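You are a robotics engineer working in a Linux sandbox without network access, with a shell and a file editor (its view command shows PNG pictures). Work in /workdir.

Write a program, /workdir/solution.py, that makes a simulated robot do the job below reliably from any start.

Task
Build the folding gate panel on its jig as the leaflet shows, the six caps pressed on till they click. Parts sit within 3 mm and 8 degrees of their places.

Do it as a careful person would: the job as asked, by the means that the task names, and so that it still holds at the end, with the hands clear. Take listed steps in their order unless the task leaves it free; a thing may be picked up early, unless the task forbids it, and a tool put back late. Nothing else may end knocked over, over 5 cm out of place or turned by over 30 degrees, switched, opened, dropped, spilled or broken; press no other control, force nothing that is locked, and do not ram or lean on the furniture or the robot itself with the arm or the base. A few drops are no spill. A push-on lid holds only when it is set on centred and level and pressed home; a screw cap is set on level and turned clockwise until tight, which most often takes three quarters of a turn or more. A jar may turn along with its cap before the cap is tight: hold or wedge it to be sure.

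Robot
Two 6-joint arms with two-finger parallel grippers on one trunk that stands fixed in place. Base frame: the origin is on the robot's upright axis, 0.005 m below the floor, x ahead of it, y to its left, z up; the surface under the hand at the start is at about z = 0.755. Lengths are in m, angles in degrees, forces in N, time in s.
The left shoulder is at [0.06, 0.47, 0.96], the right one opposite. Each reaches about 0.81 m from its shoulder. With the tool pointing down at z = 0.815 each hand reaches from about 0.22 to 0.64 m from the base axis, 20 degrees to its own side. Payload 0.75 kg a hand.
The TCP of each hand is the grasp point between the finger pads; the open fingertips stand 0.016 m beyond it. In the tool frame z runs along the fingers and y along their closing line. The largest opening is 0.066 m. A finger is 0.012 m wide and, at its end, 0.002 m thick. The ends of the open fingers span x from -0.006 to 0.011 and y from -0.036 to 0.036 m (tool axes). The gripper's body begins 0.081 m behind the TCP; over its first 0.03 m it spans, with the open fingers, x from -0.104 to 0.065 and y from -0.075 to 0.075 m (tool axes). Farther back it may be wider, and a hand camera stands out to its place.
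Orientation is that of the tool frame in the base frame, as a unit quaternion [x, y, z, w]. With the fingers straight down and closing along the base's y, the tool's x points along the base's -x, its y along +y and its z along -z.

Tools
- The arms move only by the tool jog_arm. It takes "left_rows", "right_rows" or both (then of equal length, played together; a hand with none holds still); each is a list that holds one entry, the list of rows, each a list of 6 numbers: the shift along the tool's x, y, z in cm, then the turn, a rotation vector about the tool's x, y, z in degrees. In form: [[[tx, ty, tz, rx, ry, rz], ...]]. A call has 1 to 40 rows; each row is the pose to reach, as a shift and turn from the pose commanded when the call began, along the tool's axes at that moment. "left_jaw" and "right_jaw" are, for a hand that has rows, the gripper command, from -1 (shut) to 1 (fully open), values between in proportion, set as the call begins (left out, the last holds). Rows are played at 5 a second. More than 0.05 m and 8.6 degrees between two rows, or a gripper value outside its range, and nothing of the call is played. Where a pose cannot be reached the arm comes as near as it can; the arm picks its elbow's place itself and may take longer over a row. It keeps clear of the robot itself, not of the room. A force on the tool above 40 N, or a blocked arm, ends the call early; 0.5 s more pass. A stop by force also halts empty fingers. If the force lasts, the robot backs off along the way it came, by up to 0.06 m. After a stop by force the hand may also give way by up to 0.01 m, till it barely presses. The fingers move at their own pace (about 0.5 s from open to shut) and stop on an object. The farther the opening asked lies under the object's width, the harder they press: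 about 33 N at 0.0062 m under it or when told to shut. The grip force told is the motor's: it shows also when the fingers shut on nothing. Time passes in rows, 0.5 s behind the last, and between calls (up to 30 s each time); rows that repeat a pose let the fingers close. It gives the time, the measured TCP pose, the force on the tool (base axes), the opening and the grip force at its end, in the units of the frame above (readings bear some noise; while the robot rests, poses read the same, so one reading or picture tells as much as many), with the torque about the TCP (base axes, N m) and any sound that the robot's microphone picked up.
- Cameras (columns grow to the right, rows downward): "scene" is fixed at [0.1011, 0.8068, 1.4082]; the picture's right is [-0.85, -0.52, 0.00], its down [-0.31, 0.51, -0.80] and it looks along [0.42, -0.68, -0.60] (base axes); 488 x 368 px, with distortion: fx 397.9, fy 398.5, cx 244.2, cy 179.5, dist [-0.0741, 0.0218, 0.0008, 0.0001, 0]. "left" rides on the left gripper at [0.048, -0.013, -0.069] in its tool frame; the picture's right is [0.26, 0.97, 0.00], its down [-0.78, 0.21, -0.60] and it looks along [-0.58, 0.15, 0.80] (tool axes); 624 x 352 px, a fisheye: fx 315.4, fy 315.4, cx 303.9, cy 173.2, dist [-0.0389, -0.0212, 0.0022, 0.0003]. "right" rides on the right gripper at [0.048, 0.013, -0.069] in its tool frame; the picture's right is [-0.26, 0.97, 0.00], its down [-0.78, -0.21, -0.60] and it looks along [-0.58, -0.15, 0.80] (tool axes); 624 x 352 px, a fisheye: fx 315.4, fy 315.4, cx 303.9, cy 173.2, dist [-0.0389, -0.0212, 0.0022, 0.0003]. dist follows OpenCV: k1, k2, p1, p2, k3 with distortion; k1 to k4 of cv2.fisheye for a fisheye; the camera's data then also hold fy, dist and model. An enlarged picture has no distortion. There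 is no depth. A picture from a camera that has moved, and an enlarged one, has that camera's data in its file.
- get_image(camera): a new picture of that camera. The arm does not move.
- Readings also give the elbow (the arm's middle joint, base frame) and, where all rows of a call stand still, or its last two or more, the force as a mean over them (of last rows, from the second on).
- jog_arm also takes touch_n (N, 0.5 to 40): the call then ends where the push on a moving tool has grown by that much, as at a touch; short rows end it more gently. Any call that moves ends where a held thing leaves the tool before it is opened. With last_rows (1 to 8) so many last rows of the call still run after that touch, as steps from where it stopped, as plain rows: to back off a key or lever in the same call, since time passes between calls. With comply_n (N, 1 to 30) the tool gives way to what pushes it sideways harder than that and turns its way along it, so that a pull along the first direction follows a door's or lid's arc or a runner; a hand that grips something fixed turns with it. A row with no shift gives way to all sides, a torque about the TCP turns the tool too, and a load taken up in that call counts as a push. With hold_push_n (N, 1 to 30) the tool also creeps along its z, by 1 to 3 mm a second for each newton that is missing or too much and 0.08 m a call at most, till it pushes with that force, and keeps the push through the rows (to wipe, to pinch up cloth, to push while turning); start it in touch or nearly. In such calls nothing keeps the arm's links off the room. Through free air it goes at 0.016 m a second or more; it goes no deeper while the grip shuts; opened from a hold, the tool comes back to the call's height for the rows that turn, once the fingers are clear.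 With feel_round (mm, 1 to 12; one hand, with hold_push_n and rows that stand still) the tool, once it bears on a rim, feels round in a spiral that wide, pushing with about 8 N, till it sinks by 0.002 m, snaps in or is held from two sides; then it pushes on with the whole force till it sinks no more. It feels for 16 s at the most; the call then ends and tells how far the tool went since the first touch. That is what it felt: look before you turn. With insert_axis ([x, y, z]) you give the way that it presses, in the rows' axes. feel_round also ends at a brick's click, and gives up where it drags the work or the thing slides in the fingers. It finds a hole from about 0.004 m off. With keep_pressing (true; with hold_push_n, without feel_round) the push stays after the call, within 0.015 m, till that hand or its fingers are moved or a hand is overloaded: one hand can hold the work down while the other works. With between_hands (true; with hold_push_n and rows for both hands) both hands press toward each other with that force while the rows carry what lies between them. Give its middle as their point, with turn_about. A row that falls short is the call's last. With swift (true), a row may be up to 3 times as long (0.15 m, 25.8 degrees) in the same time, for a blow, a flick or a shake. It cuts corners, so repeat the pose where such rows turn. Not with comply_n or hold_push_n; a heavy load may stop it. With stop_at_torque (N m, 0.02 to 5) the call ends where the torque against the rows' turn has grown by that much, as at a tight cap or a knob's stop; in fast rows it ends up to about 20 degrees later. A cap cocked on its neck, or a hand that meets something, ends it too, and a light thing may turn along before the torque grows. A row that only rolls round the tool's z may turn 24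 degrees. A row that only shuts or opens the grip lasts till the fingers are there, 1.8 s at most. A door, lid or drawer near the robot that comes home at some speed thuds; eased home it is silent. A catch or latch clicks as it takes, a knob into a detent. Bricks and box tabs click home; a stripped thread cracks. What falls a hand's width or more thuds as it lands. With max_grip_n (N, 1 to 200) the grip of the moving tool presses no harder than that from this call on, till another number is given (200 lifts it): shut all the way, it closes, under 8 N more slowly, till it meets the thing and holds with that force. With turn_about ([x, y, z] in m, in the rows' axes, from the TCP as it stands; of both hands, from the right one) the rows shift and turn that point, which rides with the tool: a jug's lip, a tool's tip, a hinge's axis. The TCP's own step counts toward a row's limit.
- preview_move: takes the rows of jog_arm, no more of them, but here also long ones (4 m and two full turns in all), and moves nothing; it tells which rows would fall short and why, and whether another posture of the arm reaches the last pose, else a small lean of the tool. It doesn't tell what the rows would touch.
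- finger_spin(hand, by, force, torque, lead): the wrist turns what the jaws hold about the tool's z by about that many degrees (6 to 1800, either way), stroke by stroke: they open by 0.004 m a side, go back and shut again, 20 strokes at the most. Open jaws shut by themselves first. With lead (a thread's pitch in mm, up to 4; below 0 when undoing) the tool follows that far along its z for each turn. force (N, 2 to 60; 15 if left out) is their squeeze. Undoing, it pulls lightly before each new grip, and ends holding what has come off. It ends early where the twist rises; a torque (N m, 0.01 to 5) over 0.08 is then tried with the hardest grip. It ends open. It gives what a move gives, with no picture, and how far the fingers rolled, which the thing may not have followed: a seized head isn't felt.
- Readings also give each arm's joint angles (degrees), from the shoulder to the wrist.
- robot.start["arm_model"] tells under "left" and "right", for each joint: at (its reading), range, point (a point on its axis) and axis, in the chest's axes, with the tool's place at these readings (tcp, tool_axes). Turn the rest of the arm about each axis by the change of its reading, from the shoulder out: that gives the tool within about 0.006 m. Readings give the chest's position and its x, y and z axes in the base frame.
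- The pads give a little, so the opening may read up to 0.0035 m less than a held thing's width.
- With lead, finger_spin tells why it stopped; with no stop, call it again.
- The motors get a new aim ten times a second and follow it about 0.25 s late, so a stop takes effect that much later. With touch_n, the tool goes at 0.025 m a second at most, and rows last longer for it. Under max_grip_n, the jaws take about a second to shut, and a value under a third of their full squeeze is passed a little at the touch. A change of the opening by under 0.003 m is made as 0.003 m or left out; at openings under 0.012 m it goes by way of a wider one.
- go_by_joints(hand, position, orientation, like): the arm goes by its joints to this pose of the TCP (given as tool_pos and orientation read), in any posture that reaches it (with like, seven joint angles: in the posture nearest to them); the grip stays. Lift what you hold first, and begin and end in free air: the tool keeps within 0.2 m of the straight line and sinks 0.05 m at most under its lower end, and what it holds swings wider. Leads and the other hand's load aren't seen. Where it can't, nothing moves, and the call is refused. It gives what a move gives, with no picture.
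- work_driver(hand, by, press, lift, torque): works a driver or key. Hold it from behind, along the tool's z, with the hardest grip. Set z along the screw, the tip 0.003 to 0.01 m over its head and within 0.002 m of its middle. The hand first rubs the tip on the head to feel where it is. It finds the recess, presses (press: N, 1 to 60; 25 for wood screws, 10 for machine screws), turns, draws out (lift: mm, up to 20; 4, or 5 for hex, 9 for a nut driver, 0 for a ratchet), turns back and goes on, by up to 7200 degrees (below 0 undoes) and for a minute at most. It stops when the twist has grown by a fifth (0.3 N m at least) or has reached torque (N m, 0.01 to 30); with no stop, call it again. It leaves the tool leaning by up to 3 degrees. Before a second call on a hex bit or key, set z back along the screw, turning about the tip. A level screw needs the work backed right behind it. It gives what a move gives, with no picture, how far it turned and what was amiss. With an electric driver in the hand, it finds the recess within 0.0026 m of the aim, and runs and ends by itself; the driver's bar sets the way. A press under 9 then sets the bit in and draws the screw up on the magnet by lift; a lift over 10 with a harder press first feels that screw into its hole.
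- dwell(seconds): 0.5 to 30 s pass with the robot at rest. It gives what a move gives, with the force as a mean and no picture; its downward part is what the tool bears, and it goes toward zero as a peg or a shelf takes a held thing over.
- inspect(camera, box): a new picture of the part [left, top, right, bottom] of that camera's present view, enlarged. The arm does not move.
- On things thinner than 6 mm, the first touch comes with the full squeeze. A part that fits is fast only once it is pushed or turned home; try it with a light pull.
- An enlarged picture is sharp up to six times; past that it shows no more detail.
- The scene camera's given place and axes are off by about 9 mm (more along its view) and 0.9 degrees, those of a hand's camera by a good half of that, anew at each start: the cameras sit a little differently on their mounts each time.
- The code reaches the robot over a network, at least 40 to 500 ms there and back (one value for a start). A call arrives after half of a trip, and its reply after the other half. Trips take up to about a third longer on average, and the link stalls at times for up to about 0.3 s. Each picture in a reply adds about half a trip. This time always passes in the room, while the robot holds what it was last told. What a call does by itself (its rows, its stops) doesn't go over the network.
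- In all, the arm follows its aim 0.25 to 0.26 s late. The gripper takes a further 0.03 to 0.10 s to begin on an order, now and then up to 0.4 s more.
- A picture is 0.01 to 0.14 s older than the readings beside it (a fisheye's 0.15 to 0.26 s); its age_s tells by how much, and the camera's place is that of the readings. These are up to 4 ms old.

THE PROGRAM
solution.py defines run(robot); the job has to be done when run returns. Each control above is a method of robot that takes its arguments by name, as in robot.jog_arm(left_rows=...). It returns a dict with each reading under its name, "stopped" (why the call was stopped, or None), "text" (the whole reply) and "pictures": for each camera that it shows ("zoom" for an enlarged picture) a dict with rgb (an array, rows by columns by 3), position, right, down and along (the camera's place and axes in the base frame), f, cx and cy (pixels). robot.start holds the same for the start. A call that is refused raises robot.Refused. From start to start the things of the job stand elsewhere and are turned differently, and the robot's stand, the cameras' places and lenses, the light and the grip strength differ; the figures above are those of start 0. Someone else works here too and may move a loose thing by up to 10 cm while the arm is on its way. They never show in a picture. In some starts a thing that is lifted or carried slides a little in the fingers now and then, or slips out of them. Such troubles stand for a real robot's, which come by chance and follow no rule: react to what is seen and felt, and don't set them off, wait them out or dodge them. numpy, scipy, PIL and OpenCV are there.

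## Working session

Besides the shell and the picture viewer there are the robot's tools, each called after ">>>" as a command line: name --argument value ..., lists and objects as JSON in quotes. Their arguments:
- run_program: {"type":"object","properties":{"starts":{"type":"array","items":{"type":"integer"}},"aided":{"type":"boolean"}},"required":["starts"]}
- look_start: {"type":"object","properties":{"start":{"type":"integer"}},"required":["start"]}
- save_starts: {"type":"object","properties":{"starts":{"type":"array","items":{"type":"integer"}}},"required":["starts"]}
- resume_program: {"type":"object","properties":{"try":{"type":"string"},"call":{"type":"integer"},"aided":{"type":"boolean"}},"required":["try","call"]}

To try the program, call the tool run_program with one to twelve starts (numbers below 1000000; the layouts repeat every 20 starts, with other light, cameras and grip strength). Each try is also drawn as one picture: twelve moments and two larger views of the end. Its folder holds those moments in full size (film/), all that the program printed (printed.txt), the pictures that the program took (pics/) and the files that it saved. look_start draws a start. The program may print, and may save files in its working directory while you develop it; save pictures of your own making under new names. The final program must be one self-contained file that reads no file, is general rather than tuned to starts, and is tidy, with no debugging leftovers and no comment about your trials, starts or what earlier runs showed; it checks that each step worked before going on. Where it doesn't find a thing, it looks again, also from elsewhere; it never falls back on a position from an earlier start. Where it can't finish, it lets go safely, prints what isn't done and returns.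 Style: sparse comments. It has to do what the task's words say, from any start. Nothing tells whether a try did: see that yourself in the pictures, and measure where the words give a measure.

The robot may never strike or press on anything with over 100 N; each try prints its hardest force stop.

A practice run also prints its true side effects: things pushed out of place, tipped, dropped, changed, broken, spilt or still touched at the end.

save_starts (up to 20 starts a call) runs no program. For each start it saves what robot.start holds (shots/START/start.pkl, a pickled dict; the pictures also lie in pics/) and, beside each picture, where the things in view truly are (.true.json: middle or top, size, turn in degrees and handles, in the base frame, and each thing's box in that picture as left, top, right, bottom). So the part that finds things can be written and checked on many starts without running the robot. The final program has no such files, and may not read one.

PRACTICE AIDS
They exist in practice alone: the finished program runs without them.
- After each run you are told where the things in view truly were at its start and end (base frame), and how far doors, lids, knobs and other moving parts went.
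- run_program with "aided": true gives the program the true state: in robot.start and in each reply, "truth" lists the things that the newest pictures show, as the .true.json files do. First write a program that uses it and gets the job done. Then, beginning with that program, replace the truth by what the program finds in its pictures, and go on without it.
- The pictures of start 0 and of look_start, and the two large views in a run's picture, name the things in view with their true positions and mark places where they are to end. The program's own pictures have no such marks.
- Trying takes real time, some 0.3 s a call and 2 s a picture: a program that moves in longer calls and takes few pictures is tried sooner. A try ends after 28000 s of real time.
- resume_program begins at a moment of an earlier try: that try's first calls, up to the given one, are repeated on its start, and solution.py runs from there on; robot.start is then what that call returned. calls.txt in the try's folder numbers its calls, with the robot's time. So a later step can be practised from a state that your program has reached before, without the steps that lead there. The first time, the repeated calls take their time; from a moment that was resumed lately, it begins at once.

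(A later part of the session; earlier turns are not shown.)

```bash
cd /workdir && wc -l src/*.py && cat src/a_geo.py
```

```text
  280 src/a_geo.py
  229 src/b_vis.py
  289 src/c_arm.py
  386 src/d_map.py
  183 src/e_plan.py
  310 src/f_task.py
 1677 total
"""Builds the folding gate panel on its jig. Lengths are in mm and angles in radians."""
import itertools

import cv2
import numpy as np
from numpy.linalg import inv, norm
from scipy.spatial import ConvexHull
from scipy.spatial.transform import Rotation

DEG = np.pi / 180


class Trouble(Exception):
    """A step did not work out."""


# ---------------------------------------------------------------- frames

def shift(x=0.0, y=0.0, z=0.0):
    p = np.stack(np.broadcast_arrays(x, y, z), -1)
    T = np.tile(np.eye(4), p.shape[:-1] + (1, 1))
    T[..., :3, 3] = p
    return T


def spin(axis, angle):
    i, j = {'x': (1, 2), 'y': (2, 0), 'z': (0, 1)}[axis]
    T = np.tile(np.eye(4), np.shape(angle) + (1, 1))
    T[..., i, i] = T[..., j, j] = np.cos(angle)
    T[..., j, i] = np.sin(angle)
    T[..., i, j] = -T[..., j, i]
    return T


def level(x, y, z, yaw=0.0):
    return shift(x, y, z) @ spin('z', yaw)


def raised(pose, height):
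    return shift(z=height) @ pose


def yaw_of(T):
    return np.arctan2(T[..., 1, 0], T[..., 0, 0])


def twist(v):
    T = shift(*v[:3])
    T[:3, :3] = Rotation.from_rotvec(v[3:]).as_matrix()
    return T


def untwist(T):
    return np.concatenate([T[..., :3, 3], Rotation.from_matrix(T[..., :3, :3]).as_rotvec()], -1)


def apply(T, points):
    points = np.asarray(points, float)
    moved = points @ np.swapaxes(T[..., :3, :3], -1, -2)
    return moved + (T[..., :3, 3] if points.ndim == 1 else T[..., None, :3, 3])


def wrap(angle, period=2 * np.pi):
    return (angle + period / 2) % period - period / 2


# ---------------------------------------------------------------- kinematics

SIDE = {'left': 1, 'right': -1}
SHOULDER = {hand: np.array([60.0, 470.0 * side, 960.0]) for hand, side in SIDE.items()}
UPPER_ARM, FOREARM = np.array([59.55, 0.0, 300.0]), 300.0
WRIST = 199.7
FLANGE = spin('y', 90 * DEG) @ shift(z=WRIST)
JOINT_MIN = np.array([-100, -100, -68, -171, 12, -171]) * DEG
JOINT_MAX = np.array([100, 68, 84, 171, 122, 171]) * DEG


def forward(hand, q):
    return (shift(*SHOULDER[hand]) @ spin('z', q[..., 0]) @ spin('y', q[..., 1]) @ shift(*UPPER_ARM)
            @ spin('y', q[..., 2]) @ shift(FOREARM) @ spin('x', q[..., 3]) @ spin('y', q[..., 4])
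            @ spin('x', q[..., 5]) @ FLANGE)


def backward(hand, T):
    """Joint angles for tool poses, NaN where out of reach."""
    wrist = T @ inv(FLANGE)
    x, y, z = np.moveaxis(wrist[..., :3, 3] - SHOULDER[hand], -1, 0)
    out, upper = np.hypot(x, y), norm(UPPER_ARM)
    span = np.hypot(out, z)
    with np.errstate(invalid='ignore'):
        rise = np.arctan2(z, out) + np.arccos((upper ** 2 + span ** 2 - FOREARM ** 2) / (2 * upper * span))
    waist, shoulder = np.arctan2(y, x), np.arctan2(UPPER_ARM[2], UPPER_ARM[0]) - rise
    pitch = -np.arctan2(z - upper * np.sin(rise), out - upper * np.cos(rise))
    M = spin('y', -pitch) @ spin('z', -waist) @ wrist
    return np.stack([waist, shoulder, pitch - shoulder, np.arctan2(M[..., 1, 0], -M[..., 2, 0]),
                     np.arccos(np.clip(M[..., 0, 0], -1, 1)), np.arctan2(M[..., 0, 1], M[..., 0, 2])], -1)


def joint_room(hand, q):
    """How far the joints are from their ends and, counted as an angle, the hand from the robot's body."""
    corners = apply(forward(hand, q), [[0, 0, 16], [-115, 0, -110], [65, 0, -90], [0, -75, -100], [0, 75, -100]])
    clear = np.minimum(norm((corners - SHOULDER[hand])[..., :2], axis=-1) - 100,
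                       (corners * [1, SIDE[hand], 1] - [205, 640, 860]).max(-1))
    return np.nan_to_num(np.concatenate([q - JOINT_MIN, JOINT_MAX - q, clear / 200], -1), nan=-1.0).min(-1)


def jacobian(function, x, step=1e-5):
    """Motion of a pose in its own axes for each variable."""
    back = inv(function(x))
    return np.stack([untwist(back @ function(x + d)) / step for d in np.eye(len(x)) * step], -1)


# ---------------------------------------------------------------- shapes

TABLE, WALNUT, PLY, GREEN, STEEL, ZINC, BRASS, BLACK, UNSEEN = range(9)
COLOURS = np.array([[150, 150, 150], [66, 53, 44], [110, 94, 74], [64, 129, 33], [88, 93, 98],
                    [112, 122, 131], [82, 64, 27], [29, 30, 33], [0, 0, 0]], float)
GLARING = np.array([[150, 150, 150], [84, 69, 58], [128, 111, 89], [130, 185, 100], [170, 172, 178],
                    [142, 152, 161], [215, 185, 110], [48, 49, 54], [0, 0, 0]], float)
DECK, NEST_TOP, TRAY = 14.5, 21.0, 10.5
PITCH, PIN_Y, PIN_TOP, HOLE_Y = 125.0, 85.0, 31.0, 105.4
POST_TOP, LAYER, CAP_TOP, SNAP = 14.0, 4.0, 14.0, 2.3


class Solid:
    """A convex solid with optional upright holes."""

    def __init__(self, points, stuff, holes=(), traced=True):
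        self.points, self.stuff, self.holes = np.array(points, float), stuff, holes
        self.traced = traced and stuff != UNSEEN
        hull = ConvexHull(self.points)
        self.planes, face = np.unique(hull.equations.round(5) + 0.0, axis=0, return_inverse=True)
        self.edges = np.array([[*np.delete(hull.simplices[a], k), face[a], face[b]] for a in range(len(face))
                               for k, b in enumerate(hull.neighbors[a]) if face[a] < face[b]])
        low, high = self.points.min(0), self.points.max(0)
        self.middle, self.radius = (low + high) / 2, norm(high - low) / 2
        self.rims = np.zeros((0, 2), int)
        for (x, y, r), z in itertools.product(holes, (low[2], high[2])):
            index = len(self.points) + np.arange(24)
            self.rims = np.r_[self.rims, np.c_[index, np.roll(index, 1)]]
            self.points = np.r_[self.points, turned([(r, z)], x, y)]

    def hit(self, eye, rays):
        depth, middle = np.full(len(rays), np.inf), self.middle - eye
        near = np.flatnonzero((rays @ middle) ** 2 > middle @ middle - self.radius ** 2)
        if len(near):
            rays = rays[near]
            slope = rays @ self.planes[:, :3].T + 1e-12
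            t = -(self.planes[:, :3] @ eye + self.planes[:, 3]) / slope
            enter, leave = np.where(slope < 0, t, 0).max(1), np.where(slope > 0, t, 1e4).min(1)
            solid = enter < leave
            for x, y, r in self.holes:
                solid &= np.maximum(*[norm(eye[:2] + rays[:, :2] * t[:, None] - [x, y], axis=1)
                                      for t in (enter, leave)]) > r
            depth[near[solid]] = enter[solid]
        return depth

    def outline(self, eye):
        facing = self.planes[:, :3] @ eye + self.planes[:, 3] > 0
        ends = np.r_[self.edges[facing[self.edges[:, 2]] != facing[self.edges[:, 3]], :2], self.rims]
        return self.points[ends[:, 0]], self.points[ends[:, 1]]


def turned(profile, x=0.0, y=0.0):
    return [[x + r * np.cos(a), y + r * np.sin(a), z] for r, z in profile for a in np.arange(24) * 15 * DEG]


def block(x0, x1, y0, y1, z0, z1, bevel=0.0):
    corners = itertools.product(((x0, 1), (x1, -1)), ((y0, 1), (y1, -1)), ((z0, 1), (z1, -1)))
    return [np.array(c)[:, 0] + bevel * np.array(c)[:, 1] * keep for c in corners for keep in 1 - np.eye(3)]


def jig_solids():
    """The deck and its nests, whose inner faces mirror the posts."""
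    solids = [Solid(block(-150, 150, -125, 125, 0, DECK, 2.4), WALNUT)]
    for x, end, (a, b, stuff) in itertools.product((-PITCH, 0, PITCH), (-1, 1), ((1.8, 6.0, STEEL), (0, 1.8, UNSEEN))):
        wall = ((a, DECK), (b, DECK), (b, NEST_TOP), (a, min(NEST_TOP, 18.2 + 2 * a)))
        solids.append(Solid([[x + side * (9 + b), end * (111 + d), z] for side in (-1, 1) for d, z in wall], stuff))
        solids += [Solid([[x + side * (9 + d), end * y, z] for y in (85, 111) for d, z in wall], stuff)
                   for side in (-1, 1)]
    return solids


def slat_solid(*holes):
    rim = [(8, 0), (8, LAYER)]
    return Solid(turned(rim, y=-HOLE_Y) + turned(rim, y=HOLE_Y), ZINC, [(0, y, 3.64) for y in holes])


SHAPES = {
    'jig': jig_solids(),
    'post tray': [Solid(block(-109.6, 109.6, -125, 125, 0, TRAY, 1), PLY)]
    + [Solid(turned([(6, TRAY), (6, 20)], 75, y), PLY, traced=False) for y in (-90, -30, 30, 90)],
    'slat tray': [Solid(block(-115, 115, -125, 125, 0, TRAY, 1), PLY)]
    + [Solid(block(-108, 48, y - 5, y + 5, TRAY, 20.5), PLY, traced=False) for y in (-60, 60)],
    'post': [Solid(block(-7.9, 7.9, -109.5, 109.5, 0, POST_TOP, 0.8), GREEN)]
    + [Solid(turned([(3, POST_TOP), (3, PIN_TOP - 1.3), (1.7, PIN_TOP)], y=y), STEEL) for y in (-PIN_Y, PIN_Y)],
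    'riveted slat': [slat_solid(-HOLE_Y, HOLE_Y), Solid(turned([(2.9, LAYER), (2.9, 8.7), (1.75, 10)]), BRASS)],
    'plain slat': [slat_solid(-HOLE_Y, 0, HOLE_Y)],
    'spacer': [Solid(turned([(7.8, 0), (8.2, 0.4), (8.2, 3.6), (7.8, LAYER)]), BRASS, [(0, 0, 3.6)])],
    'cap': [Solid(turned([(7.65, 0), (7.65, 10.7), (5.7, CAP_TOP)]), BLACK)],
}

# Sections of a finger: z, least and most x, inner and outer y beyond half the opening.
FINGER = np.array([[16, -1.85, 8.1, -0.15, 1.6], [-12, -11.7, 13.5, 2.5, 14], [-39, -21.5, 20.5, 5, 26],
                   [-52, -28, 29.5, 6.1, 30], [-81, -28, 29.5, 8, 30]])
TIPS = np.array([[3.0, 0, 15]])
PALM = [block(-38, 30, -75, 75, -130, -81), block(30, 65, -30, 30, -110, -73),
        [[x, y, z] for y in (-22, 22) for x, z in ((-38, -88), (-104, -99), (-115, -122), (-38, -150))],
        block(-35, 35, -35, 35, -230, -130)]


def finger_piece(sections, side, opening, grow=0.0):
    return [[x, side * (opening / 2 + y), z + grow] for z, x0, x1, y0, y1 in sections
            for x in (x0 - grow, x1 + grow) for y in (y0 - grow / 3, y1 + grow)]


def hand_solids(opening, traced=False):
    solids = [Solid(points, UNSEEN) for points in (PALM[0], PALM[2])]
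    for side in (-1, 1):
        solids.append(Solid(finger_piece(FINGER[:2], side, opening), BLACK) if traced else
                      Solid(finger_piece(FINGER[:2], side, opening, 0.8), UNSEEN))
        solids += [Solid(finger_piece(sections, side, opening, 1.5), UNSEEN)
                   for sections in (FINGER[1:3], FINGER[2:])]
    return solids


def family(kind):
    return kind.split()[-1]


def is_bar(kind):
    return family(kind) in ('post', 'slat')


ON_ITS_SIDE = shift(z=7.65) @ spin('x', 90 * DEG) @ shift(z=-CAP_TOP / 2)


class Body:
    """A thing in the map. The columns of `doubt` are the motions, in its own axes, that a picture may correct."""

    def __init__(self, kind, pose, solids=None):
        self.kind, self.pose, self.solids = kind, pose, solids or SHAPES[kind]
        self.doubt = np.zeros((6, 0))
        self.rides = False
        self.slot = None
        self.failures = self.rested = 0
        self.edges, self.match, self.detail = 0, 0.0, 0.0

    @property
    def place(self):
        return self.pose[:3, 3]

    @property
    def middle(self):
        return apply(self.pose, self.solids[0].middle)

    @property
    def toppled(self):
        return self.pose[2, 2] < 0.7

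    @property
    def quality(self):
        return (self.match + self.detail) / 2

    def loosen(self, across, upward=0.0):
        """Allows for a thing to lie elsewhere on its support."""
        turn = 0.01 if self.solids[0].radius > 20 else 0.08 * self.toppled
        doubt = np.zeros((6, 5))
        doubt[:3, :3] = self.pose[:3, :3].T * [across, across, upward]
        doubt[3, 3], doubt[3:, 4] = turn * upward, turn * across * self.pose[2, :3]
        self.doubt = doubt[:, doubt.any(0)]
        return self

    def slacken(self, tool, slip):
        """Allows for a held part to have slid, or swung about the fingertips."""
        seen = inv(self.pose) @ tool
        turns = seen[:3, :3] * ([0.004, 0.02, 0.004] if is_bar(self.kind) else [0.002, 0.01, 0.002])
        swings = np.cross(apply(seen, TIPS[0]), turns.T).T
        self.doubt = slip * np.block([[seen[:3, :3] * [0.9, 0.6, 0.6], swings], [0 * turns, turns]])
        return self
```

```bash
cd /workdir && cat src/b_vis.py
```

```text
# ---------------------------------------------------------------- vision

WIDE, MEDIUM, NARROW = [0, 0, 624, 352], [60, 0, 548, 352], [128, 0, 480, 346]


def tint(rgb):
    total = rgb.sum(-1) + 24
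    return np.stack([1.3 * (rgb[..., 0] - rgb[..., 1]) / total, (rgb[..., 1] - rgb[..., 2]) / total,
                     0.09 * np.log(total)], -1)


def white_of(rgb):
    """The colour of the table top: the bright, pale part of the picture."""
    pixels = rgb[::4, ::4].reshape(-1, 3).astype(float)
    pale = pixels[(np.ptp(pixels, axis=1) < 0.25 * pixels.max(1)) & (pixels.max(1) > 60)]
    if len(pale) < 100:
        return COLOURS[TABLE]
    return np.median(pale[pale.sum(1) >= np.percentile(pale.sum(1), 30)], axis=0)


class View:
    """An enlarged, and so undistorted, picture of a hand camera."""

    def __init__(self, picture, white):
        self.f, self.centre = picture['f'], np.array([picture['cx'], picture['cy']]) - 0.5
        self.image = cv2.GaussianBlur((picture['rgb'] * (COLOURS[TABLE] / white)).astype(np.float32), (0, 0), 0.7)
        self.size = np.array(self.image.shape[1::-1])

    def pixels(self, points):
        return points[..., :2] / np.maximum(points[..., 2:], 1e-3) * self.f + self.centre

    def rays(self, pixels):
        rays = np.c_[(pixels - self.centre) / self.f, np.ones(len(pixels))]
        return rays / norm(rays, axis=1)[:, None]

    def shows(self, pixels):
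        return ((pixels > 4) & (pixels < self.size - 5)).all(-1)

    def colours(self, pixels):
        pixels = np.clip(pixels, -1e4, 1e4).astype(np.float32)
        return cv2.remap(self.image, pixels[..., 0], pixels[..., 1], cv2.INTER_LINEAR,
                         borderMode=cv2.BORDER_REPLICATE)


def cast(bodies, camera, rays):
    """Depth, stuff and body index that each ray meets first."""
    depth, stuff, owner = np.full(len(rays), 1e4), np.full(len(rays), TABLE), np.full(len(rays), -1)
    for index, body in enumerate(bodies):
        seen = inv(body.pose) @ camera
        local = rays @ seen[:3, :3].T
        for solid in body.solids:
            t = solid.hit(seen[:3, 3], local)
            first = t < depth
            depth[first], stuff[first], owner[first] = t[first], solid.stuff, index
    return depth, stuff, owner


def outline_points(bodies, camera, view):
    """Points along all outlines. Columns: place, direction, body index, stuff, end of the body (0 on long sides)."""
    rows = [np.zeros((0, 9))]
    for index, body in enumerate(bodies):
        seen = inv(camera) @ body.pose
        eye = inv(seen)[:3, 3]
        for solid in body.solids:
            if not solid.traced:
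                continue
            a, b = solid.outline(eye)
            if solid.stuff in (STEEL, BRASS):
                # Upright metal faces mirror what lies around them, so only their upper edges show.
                upper = np.minimum(a[:, 2], b[:, 2]) > solid.middle[2]
                a, b = a[upper], b[upper]
            length = norm(b - a, axis=1)
            end = np.sign(a[:, 1] + b[:, 1]) * (length < 20)
            a, b = apply(seen, a), apply(seen, b)
            steps = length * view.f / np.maximum((a[:, 2] + b[:, 2]) / 2, 60)
            steps /= np.where(length > 20, np.clip(steps.sum() / 120, 3, 9), 2.5)
            steps = np.minimum(steps, length / np.where(length > 20, 2, 0.4)) + 1e-9
            run = np.r_[0, np.cumsum(steps)]
            at = np.arange(0.5, run[-1])
            k = np.searchsorted(run, at) - 1
            along = b[k] - a[k]
            rows.append(np.c_[a[k] + along * ((at - run[k]) / steps[k])[:, None], along,
                              np.tile([index, solid.stuff], (len(k), 1)), end[k]])
    rows = np.concatenate(rows)
    return rows[(rows[:, 2] > 15) & view.shows(view.pixels(rows[:, :3]))]


class Edges:
    """The visible outline points of the map in one view, with the picture's edges across each."""

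    def __init__(self, bodies, camera, view, reach, traced):
        rows = outline_points(bodies[:traced], camera, view)
        pixels, distance = view.pixels(rows[:, :3]), norm(rows[:, :3], axis=1)
        along = view.pixels(rows[:, :3] + 1e-3 * rows[:, 3:6]) - pixels
        normal = along[:, ::-1] * [1, -1] / (norm(along, axis=1)[:, None] + 1e-12)
        both = view.rays(np.r_[pixels - 0.7 * normal, pixels + 0.7 * normal])
        depth, stuff, owner = [x.reshape(2, -1) for x in cast(bodies, camera, both)]
        own = (owner == rows[:, 6]) & (stuff == rows[:, 7]) & (abs(depth - distance) < 20)
        normal[own[1]] *= -1
        behind = np.where(own[1], stuff[0], stuff[1])
        keep = ((own[0] ^ own[1]) & (behind != rows[:, 7]) & (behind != UNSEEN)
                & (np.where(own[1], depth[0], depth[1]) > distance - 2))
        self.view, self.pixels, self.normal = view, pixels[keep], normal[keep]
        self.points, self.owner, self.end = rows[keep, :3], rows[keep, 6].astype(int), rows[keep, 8]
        if keep.any():
            self.reach = max(3.0, reach * view.f / np.median(self.points[:, 2]))
            self.search(rows[keep, 7].astype(int), behind[keep])

    def search(self, stuff, behind):
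        step = max(1.0, self.reach / 20)
        count = np.ceil(self.reach / step) + 3
        offsets = np.arange(-count, count + 1) * step
        line = self.pixels[:, None] + self.normal[:, None] * offsets[:, None]
        beside = (self.normal[:, ::-1] * [1.5, -1.5])[:, None]
        colours = sum(self.view.colours(line + k * beside) for k in (-1, 0, 1)) / 3
        sharp = norm(colours[:, 2:] - colours[:, :-2], axis=-1)
        a, b, c = sharp[:, 1:-3], sharp[:, 2:-2], sharp[:, 3:-1]
        peak = (b >= a) & (b > c)
        self.offsets = offsets[3:-3] + step * np.where(peak, 0.5 * (a - c) / np.minimum(a - 2 * b + c, -1e-6), 0)
        tints = tint(colours)

        def score(inside):
            contrast = tint(COLOURS[behind]) - tint(inside)
            g = (tints * (contrast / np.maximum((contrast ** 2).sum(1), 0.04 ** 2)[:, None])[:, None]).sum(-1)
            broad, fine = (g[:, 6:] + g[:, 5:-1] - g[:, 1:-5] - g[:, :-6]) / 2, g[:, 4:-2] - g[:, 2:-4]
            return np.where(peak & (broad > 0.25), np.sqrt(np.clip(broad, 0, 1.2) * np.clip(fine, 0, 1)), 0)
        self.scores = np.maximum(score(COLOURS[stuff]), 0.7 * score(GLARING[stuff]))

    def linearise(self, bodies, camera, camera_doubt):
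        """Sets how far each point moves across its edge for each doubt of the camera and the bodies."""
        P = self.points
        g = np.c_[self.normal, -(self.normal * P[:, :2]).sum(1) / P[:, 2]] * self.view.f / P[:, 2:]
        still = ~np.array([body.rides for body in bodies])[self.owner]
        columns = [-(np.c_[g, np.cross(P, g)] * still[:, None]) @ camera_doubt]
        for index, body in enumerate(bodies):
            mine, back = self.owner == index, inv(body.pose) @ camera
            local = g[mine] @ back[:3, :3].T
            columns.append(np.zeros((len(P), body.doubt.shape[1])))
            columns[-1][mine] = np.c_[local, np.cross(apply(back, P[mine]), local)] @ body.doubt
        # Blur and bevels make a whole outline look a little wider or narrower, which must not pass for depth.
        swelling = (self.owner[:, None] == np.arange(len(bodies))) * (0.1 + 0.06 * self.view.f / P[:, 2:])
        self.slopes = np.hstack(columns + [swelling])

    def choose(self, change, spread):
        miss = self.offsets - (self.slopes @ change)[:, None]
        weights = self.scores * np.exp(-miss ** 2 / (2 * spread ** 2))
        best = np.arange(len(miss)), weights.argmax(1)
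        allowed = np.maximum(1.5, 0.4 * self.view.f / self.points[:, 2])
        self.found = (weights[best] > 0.1) & (abs(miss[best]) < allowed)
        return self.offsets[best], weights[best] / spread ** 2


def fit(bodies, camera, camera_doubt, views, reach, traced=None):
    """Moves the camera and the bodies, within their doubts, till the outlines lie on the pictures' edges."""
    first_camera, first_poses = camera, [body.pose for body in bodies]
    ends = np.cumsum([camera_doubt.shape[1]] + [body.doubt.shape[1] for body in bodies])
    state, change = np.zeros((2, ends[-1] + len(bodies)))
    for radius in np.geomspace(reach, 1.2, max(2, int(np.ceil(np.log(reach / 1.2) / np.log(2.3))) + 1)):
        sets = [e for e in (Edges(bodies, camera, view, radius, traced) for view in views) if len(e.points)]
        for edges in sets:
            edges.linearise(bodies, camera, camera_doubt)
        change[:ends[-1]] = 0
        for share in (0.6, 0.42, 0.3, 0.21, 0.15, 0.12):
            information, pull = np.eye(len(state)), -state
            for edges in sets:
                offset, weight = edges.choose(change, max(edges.reach * share, 1.0))
                information = information + edges.slopes.T @ (edges.slopes * weight[:, None])
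                pull = pull + edges.slopes.T @ (weight * offset)
            change = np.linalg.solve(information, pull)
        state[:ends[-1]] += change[:ends[-1]]
        camera = first_camera @ twist(camera_doubt @ state[:ends[0]])
        for body, pose, part in zip(bodies, first_poses, np.split(state, ends)[1:]):
            body.pose = (camera @ inv(first_camera) if body.rides else np.eye(4)) @ pose @ twist(body.doubt @ part)
    for index, body in enumerate(bodies[:traced]):
        found = [[f for e in sets for f in e.found[(e.owner == index) & (e.end == end)]] for end in (-1, 1, 0)]
        body.edges = sum(map(len, found))
        body.match = sum(map(sum, found)) / max(body.edges, 1)
        body.detail = min((sum(end) + 1.2) / (len(end) + 2) for end in found[:2])
    DEV.fitted(sets)  # DEV
    return camera


def likeness(rgb, stuffs):
    """How likely each pixel is to show one of these stuffs."""
    known = tint(np.r_[COLOURS[:UNSEEN], GLARING[:UNSEEN]]).astype(np.float32)
    miss = (((tint(rgb)[..., None, :] - known) / np.float32([0.03, 0.03, 0.04])) ** 2).sum(-1)
    odds = (1 + miss / 4) ** -4
    return odds[..., np.isin(np.arange(len(known)) % UNSEEN, stuffs)].sum(-1) / odds.sum(-1)


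def spot(kind, view, camera, cover, z, centre, span, count, elsewhere=()):
    """The likeliest poses for a thing at height z, by its colour and shape in the picture as seen from above."""
    solid = SHAPES[kind][0]
    stuffs = {PLY: (PLY, GREEN, BRASS, WALNUT), ZINC: (ZINC, TABLE)}.get(solid.stuff, (solid.stuff,))
    width, length, top = np.ptp(solid.points, axis=0)
    cell = 5.0 if width > 50 else 1.5 if length > 50 else 1.0
    line = np.arange(-span, span, cell)
    grid = np.stack(np.broadcast_arrays(centre[0] + line, centre[1] + line[:, None], z + top), -1)
    pixels = view.pixels(apply(inv(camera), grid))
    coarse = np.stack(np.meshgrid(*[np.arange(2, n, 4) for n in view.size]), -1)
    hidden = (cast(cover, camera, view.rays(coarse.reshape(-1, 2)))[2] >= 0).reshape(coarse.shape[:2])
    column, row = np.moveaxis(np.clip(pixels // 4, 0, view.size // 4 - 1).astype(int), -1, 0)
    alike = likeness(view.colours(pixels), stuffs)
    if solid.stuff == PLY:
        alike = cv2.morphologyEx(alike, cv2.MORPH_CLOSE, np.ones((7, 7)))
    evidence = (2 * alike - 1) * (view.shows(pixels) & ~hidden[row, column])
    for body in elsewhere:
        evidence[(abs(apply(inv(body.pose), grid)[..., :2]) < body.solids[0].points.max(0)[:2]).all(-1)] = -1
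    half = int(solid.radius / cell) + 5
    found = []
    for yaw in np.arange(0, 180, 5 if width > 50 else 3 if length > 50 else 180) * DEG:
        corners = (apply(spin('z', yaw), solid.points)[:, :2] / cell + half).round().astype(np.int32)
        inside = cv2.fillConvexPoly(np.zeros((2 * half + 1,) * 2, np.float32), cv2.convexHull(corners), 1)
        around = cv2.dilate(inside, cv2.getStructuringElement(cv2.MORPH_ELLIPSE, (9, 9))) - inside
        score = cv2.filter2D(evidence.astype(np.float32), -1, (inside / inside.sum() - around / around.sum()) / 2,
                             borderType=cv2.BORDER_CONSTANT)
        peaks = (score == cv2.dilate(score, np.ones((11, 11)))) & (score > 0.15)
        found += [(s, level(x, y, z, yaw)) for s, (x, y, _) in zip(score[peaks], grid[peaks])]
    poses = []
    for _, pose in sorted(found, key=lambda f: -f[0]):
        steps = [inv(other) @ pose for other in poses]
        if not any((abs(s[:2, 3]) < [0.7 * width, 0.7 * length]).all() and abs(wrap(yaw_of(s), np.pi)) < 30 * DEG
                   for s in steps):
            poses.append(pose)
            if len(poses) == count:
                break
    return poses
```

```bash
cd /workdir && cat src/c_arm.py
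```

```text
# ---------------------------------------------------------------- arms

class Calibration:
    """Learns from the looks how the true tool poses follow from the joint readings."""

    # The map's place, then for each arm: joint offsets, sag, the shoulder's place and the tool's pose.
    SPREAD = np.r_[15, 15, 12, 2 * DEG, np.tile(np.r_[np.array([2.5, 2.5, 2.5, 4, 2.5, 2.5]) * DEG, [0.6 * DEG] * 4,
                                                       [2.0] * 6, [0.6 * DEG] * 3], 2)]
    NOISE = np.r_[[1.5] * 3, [0.3 * DEG] * 3]

    def __init__(self):
        self.values, self.covariance = np.zeros(len(self.SPREAD)), np.eye(len(self.SPREAD))
        self.looks = {hand: [] for hand in SIDE}

    def terms(self, hand, values=None):
        v = self.SPREAD * (self.values if values is None else values)
        own = v[4:].reshape(2, -1)[list(SIDE).index(hand)]
        base = level(*(v[:3] + own[10:13] + [450, 0, 0]), v[3]) @ shift(-450.0)

        def bend(q):
            pitch = q[..., 1] + q[..., 2]
            load = [0 * pitch, 0.6 * (np.sin(q[..., 1] + 0.2) + np.cos(pitch)), np.cos(pitch),
                    np.sin(q[..., 3]) * np.sin(q[..., 4]) * np.cos(pitch),
                    np.cos(pitch + q[..., 4] * np.cos(q[..., 3])), 0 * pitch]
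            return own[:6] + np.stack(load, -1) * np.r_[0, own[6:10], 0]
        return base, bend, twist(own[13:])

    def tool(self, hand, q, values=None):
        base, bend, tip = self.terms(hand, values)
        return base @ forward(hand, q + bend(q)) @ tip

    def joints(self, hand, tool):
        base, bend, tip = self.terms(hand)
        q = backward(hand, inv(base) @ tool @ inv(tip))
        return q - bend(q - bend(q - bend(q)))

    def learn(self, hand, q, tool, trust=1.0):
        looks = [look for look in self.looks[hand] if abs(look[0] - q).max() > 3 * DEG]
        self.looks[hand] = looks + [(q, tool, trust)]
        data = {h: [np.array(c) for c in zip(*looks)] for h, looks in self.looks.items() if looks}

        def misses(values):
            return np.concatenate([untwist(inv(tools) @ self.tool(h, qs, values)) * trusts[:, None] / self.NOISE
                                   for h, (qs, tools, trusts) in data.items()]).ravel()
        for robust in (0, 0, 1):
            miss = misses(self.values)
            J = np.stack([misses(self.values + d) - miss for d in np.eye(len(self.values)) * 1e-4], -1) / 1e-4
            weight = 1 / (1 + robust * (miss / 2.5) ** 2)
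            self.covariance = inv(np.eye(len(self.values)) + J.T @ (J * weight[:, None]))
            self.values = self.values - self.covariance @ (self.values + J.T @ (weight * miss))


class Friction:
    """A soft joint only follows its command once its torque reaches a limit. This learns the limits."""

    STIFFNESS = np.array([1.3, 3.0, 2.6, 0.55, 1.3, 0.6]) / DEG
    SAG = np.array([0, 0.9, 0.35, 0, 0, 0]) * DEG

    def __init__(self):
        self.levels = np.array([[-0.25, -1.6, -1.0, -0.09, -0.29, -0.04], [0.25, 3.2, 1.3, 0.1, 0.29, 0.04]])
        self.counts = np.full((2, 6), 0.5)

    @staticmethod
    def load(q):
        return np.r_[1, 0.62 + 0.5 * np.sin(q[1] + 0.2), 1, 1, 1, 1]

    def limits(self, q):
        """The torques at which the joints slide forward, and back."""
        return self.levels * self.load(q)

    def command(self, q, torque):
        return q - self.SAG * self.load(q) - torque / self.STIFFNESS

    def observe(self, q, torque, moved):
        level = torque / self.load(q)
        slid = np.array([moved > 0.15 * DEG, moved < -0.15 * DEG]) & (moved * (level - self.levels.mean(0)) < 0)
        self.counts = np.minimum(self.counts + slid, 6)
        self.levels += slid * (level - self.levels) / self.counts


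class Arm:
    def __init__(self, robot, hand, calibration):
        self.robot, self.hand, self.calibration = robot, hand, calibration
        self.correction = np.eye(4)
        self.friction = Friction()
        self.white = self.seen_at = self.held = self.hold = None
        self.clicked = False
        self.read(robot.start)
        self.jaw = self.opening
        picture = robot.get_image(camera=hand)['pictures'][hand]
        camera = shift(*np.multiply(picture['position'], 1000))
        camera[:3, :3] = Rotation.from_matrix(np.c_[picture['right'], picture['down'], picture['along']]).as_matrix()
        self.mount = inv(forward(hand, self.q)) @ camera

    def read(self, reply):
        """Merges the joint and pose readings, which are both rounded, and works out the joint torques."""
        j, s = reply[self.hand + '_joint angles'], -SIDE[self.hand]
        q = np.array([s * j[0], j[1], j[3] - 90, s * j[4], j[5], s * j[6]]) * DEG
        pose = shift(*np.multiply(reply[self.hand + '_tool_pos'], 1000))
        pose[:3, :3] = Rotation.from_quat(reply[self.hand + '_orientation']).as_matrix()
        weight = np.r_[[10.0] * 3, [1400.0] * 3]
        A = np.r_[jacobian(lambda x: forward(self.hand, x), q) * weight[:, None], 2000 * np.eye(6)]
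        b = np.r_[untwist(inv(forward(self.hand, q)) @ pose) * weight, np.zeros(6)]
        self.q = q + np.linalg.lstsq(A, b, rcond=None)[0]
        force = reply.get(self.hand + '_mean force', reply[self.hand + '_wrist_force'])
        self.torque = self.torque_of([0, 0, -WRIST], force, reply[self.hand + '_ft_torque']) * [1, 1, 1, 1, 1, 0]
        self.opening = 1000 * reply[self.hand + '_gripper_width']
        self.reply = reply
        self.clicked |= any(sound in str(reply.get('heard')) for sound in ('snap', 'click'))

    def torque_of(self, point, force, moment=(0, 0, 0)):
        """The joint torques for a load at a point of the tool."""
        axes = forward(self.hand, self.q)[:3, :3]
        J = jacobian(lambda x: forward(self.hand, x) @ shift(*point), self.q)
        return np.r_[force @ axes / 1000, moment @ axes] @ J

    @property
    def command(self):
        return self.friction.command(self.q, self.torque)

    @property
    def play(self):
        """How far each command may go forward, and back, before the joint follows."""
        play = (self.torque - self.friction.limits(self.q)) / Friction.STIFFNESS
        return np.array([np.maximum(play[0], 0), np.minimum(play[1], 0)])

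    @property
    def push(self):
        """How hard the tool bears down, in N."""
        return ((self.torque - self.friction.limits(self.q)[0])[1] / self.torque_of([0, 0, 0], [0, 0, 1])[1])

    def pose(self, q=None):
        return self.correction @ self.calibration.tool(self.hand, self.q if q is None else q)

    def joints(self, tool):
        return self.calibration.joints(self.hand, inv(self.correction) @ tool)

    def room(self, tool):
        return joint_room(self.hand, self.joints(tool))

    def camera_doubt(self):
        """A square root of the covariance of the camera's pose."""
        known = self.calibration
        J = jacobian(lambda v: known.tool(self.hand, self.q, v) @ self.mount, known.values, 1e-4)
        moved = 1.0 if self.seen_at is None else np.clip(abs(self.q - self.seen_at).max() / (25 * DEG), 0.3, 1)
        return moved * np.linalg.cholesky(J @ known.covariance @ J.T + np.diag(known.NOISE ** 2))

    def found_at(self, camera, trust):
        tool = camera @ inv(self.mount)
        self.calibration.learn(self.hand, self.q, tool, trust)
        self.correction, self.seen_at = tool @ inv(self.calibration.tool(self.hand, self.q)), self.q

    def views(self, *boxes):
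        pictures = [self.robot.inspect(camera=self.hand, box=box)['pictures']['zoom'] for box in boxes]
        if self.white is None:
            self.white = white_of(pictures[-1]['rgb'])
        return [View(picture, self.white) for picture in pictures]

    def jog(self, aims, free=True, origin=None):
        """Plays commanded poses as rows. The last is repeated, for a steady force reading."""
        origin = forward(self.hand, self.command if origin is None else origin)
        rows = (untwist(inv(origin) @ aims) * np.r_[[0.1] * 3, [1 / DEG] * 3]).round(5).tolist()
        before = self.q
        try:
            self.read(self.robot.jog_arm(**{self.hand + '_rows': [rows + rows[-1:] * 2],
                                            self.hand + '_jaw': float(np.clip(self.jaw / 33 - 1, -1, 1))}))
        except self.robot.Refused as refusal:
            raise Trouble(f'the {self.hand} arm refused: {refusal}')
        stopped = self.reply['stopped']
        if stopped:
            self.read(self.robot.dwell(seconds=1.0))
        if self.held and self.opening < 8:
            raise Trouble(f'the {self.held.kind} slipped out')
        if stopped:
            raise Trouble(stopped.split(';')[0])
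        if free:
            self.friction.observe(self.q, self.torque, self.q - before)

    def swing(self, stops):
        """Goes through free air by the joints."""
        ends = [self.friction.command(b, np.where(b > a, *self.friction.limits(b)))
                for a, b in zip([self.q, *stops], stops)]
        commands = []
        for a, b in zip([self.command, *ends], ends):
            poses = forward(self.hand, np.linspace(a, b, 21))
            steps = untwist(inv(poses[:-1]) @ poses[1:]).reshape(-1, 2, 3)
            count = np.ceil(20 * (norm(steps, axis=2) / [35, 7 * DEG]).max() + 0.01)
            commands += list(np.linspace(a, b, int(count) + 1)[1:])
        for part in np.array_split(commands, np.ceil(len(commands) / 38)):
            self.jog(forward(self.hand, part))
            if abs(self.command - part[-1]).max() > 8 * DEG:
                raise Trouble(f'the {self.hand} arm cannot get there')

    def glide(self, goal, step=20.0, poised=False):
        """Moves the tool in a straight line, taking up the play of each joint first; if poised, also for going down."""
        start = self.pose()
        way = untwist(inv(start) @ goal)
        count = int(np.clip(np.ceil(max(norm(way[:3]) / step, norm(way[3:]) / (4 * DEG))), 1, 30))
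        path = self.joints(np.array([start @ twist(way * k / count) for k in range(count + 1)]))
        if joint_room(self.hand, path[1:]).min() < -4 * DEG:
            raise Trouble(f'the {self.hand} arm cannot reach there')
        torque, states = np.clip(self.torque, *self.friction.limits(self.q)), []
        for a, b in zip(path, path[1:]):
            torque = np.where(abs(b - a) < 0.03 * DEG, torque, np.where(b > a, *self.friction.limits(b)))
            states += [(b, torque)] if states else [(a, torque), (b, torque)]
        if poised:
            states.append((b, np.r_[torque[0], min(torque[1], 0.8 * self.friction.limits(b)[0, 1]), torque[2:]]))
        commands = np.array([self.friction.command(*state) for state in states])
        easing = np.linspace(self.command, commands[0], 2 + int(abs(self.command - commands[0]).max() / (2 * DEG)))
        self.jog(forward(self.hand, np.r_[easing[1:-1], commands]))

    def press(self, point):
        """Loads the joints so that a touching point of the tool bears straight down, ever harder till a click."""
        first = command = self.command
        step = -self.torque_of(point, [0, 0, 3.0]) / Friction.STIFFNESS
        start = apply(self.pose(), point)
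        for _ in range(14):
            self.jog(forward(self.hand, command + [[0.5], [1.0]] * step), False, command)
            command, force = command + step, self.reply[self.hand + '_mean force']
            DEV.say('  PRESS', apply(self.pose(), point) - start, force)  # DEV
            if self.clicked or norm(force) > 35.5 or norm(apply(self.pose(), point) - start) > 8:
                break
        self.jog(forward(self.hand, np.linspace(command, first, 7)[1:]), False, command)

    def misses(self, goal, points):
        return apply(self.pose(), points) - apply(goal, points)

    def best_shift(self, goal, points, upward=0.4):
        """The shift of the command that brings some tool points nearest to their goal, and how near."""
        weight = np.array([1, 1, upward]) / np.sqrt(len(points))
        miss = (self.misses(goal, points) * weight).ravel()
        moved = apply(self.pose(self.q + 1e-5 * np.eye(6)), points) - apply(self.pose(), points)
        slopes = (moved * weight).reshape(6, -1) / 1e-5
        turns = inv(jacobian(lambda x: forward(self.hand, x), self.command))[:, :3]
        per_joint = inv(turns[:3])
        wanted = -np.linalg.lstsq(slopes.T @ turns @ per_joint, miss, rcond=None)[0]
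        play = self.play

        def cost(changes, plays):
            change = (changes @ (turns @ per_joint).T)[:, None]
            taken_up = np.clip(change, plays[:, 1], plays[:, 0])
            unready = 50 * (plays[:, 0, 1] - taken_up[..., 1])
            return (((miss + (change - taken_up) @ slopes) ** 2).sum(-1) + unready ** 2).mean(-1)
        lattice = np.stack(np.meshgrid(*[np.linspace(-1, 1, 41)] * 3), -1).reshape(-1, 3)
        changes = wanted + play[:, :3].mean(0) + lattice * (0.9 * np.ptp(play[:, :3], axis=0) + 0.1 * DEG)
        plain = cost(changes, play[None])
        few = np.argsort(plain)[:3000]
        errors = np.random.default_rng(0).normal(0, 0.05 * DEG, (8, 1, 6))
        total = plain[few] + cost(changes[few], play + np.r_[errors, -errors]) + 0.1 * norm(changes[few] / DEG, axis=1)
        best = few[total.argmin()]
        return per_joint @ changes[best], np.sqrt(plain[best])

    def nudge(self, by, free=True):
        shifts = np.linspace(0, by, 2 + int(norm(by) / 6))[1:]
        self.jog(forward(self.hand, self.command) @ shift(*shifts.T), free)

    def settle(self, goal, points, within, height=1.5, tries=10):
        """Corrects till the points are that near their goal. Plain shifts are more exact than moves that turn."""
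        nudges = 0
        for _ in range(tries):
            miss = self.misses(goal, points)
            DEV.event('settle', miss=miss)  # DEV
            if self.push > 4:
                break
            if (norm(miss[:, :2], axis=1).max() < within and abs(miss[:, 2].mean()) < height
                    and np.ptp(miss[:, 2]) < 2 * height):
                return True
            by, left = self.best_shift(goal, points, min(0.4, within / height))
            if left < 0.9 * within and nudges < 3:
                DEV.event('nudge', left=left)  # DEV
                self.nudge(by)
                nudges += 1
            else:
                DEV.event('glide')  # DEV
                self.glide(raised(goal, 0.5 * height), poised=True)
                nudges = 0
            within *= 1.04
        return False

    def set_jaw(self, opening, rows=1):
        self.jaw = opening
        self.jog(forward(self.hand, np.tile(self.command, (rows, 1))), free=False)


def tool_pose(x, y, z, heading, tilt):
    """A tool pose with the camera's side toward `heading` and the fingers leaning that way by `tilt`."""
    return level(x, y, z, heading) @ spin('x', np.pi) @ spin('y', tilt)
```

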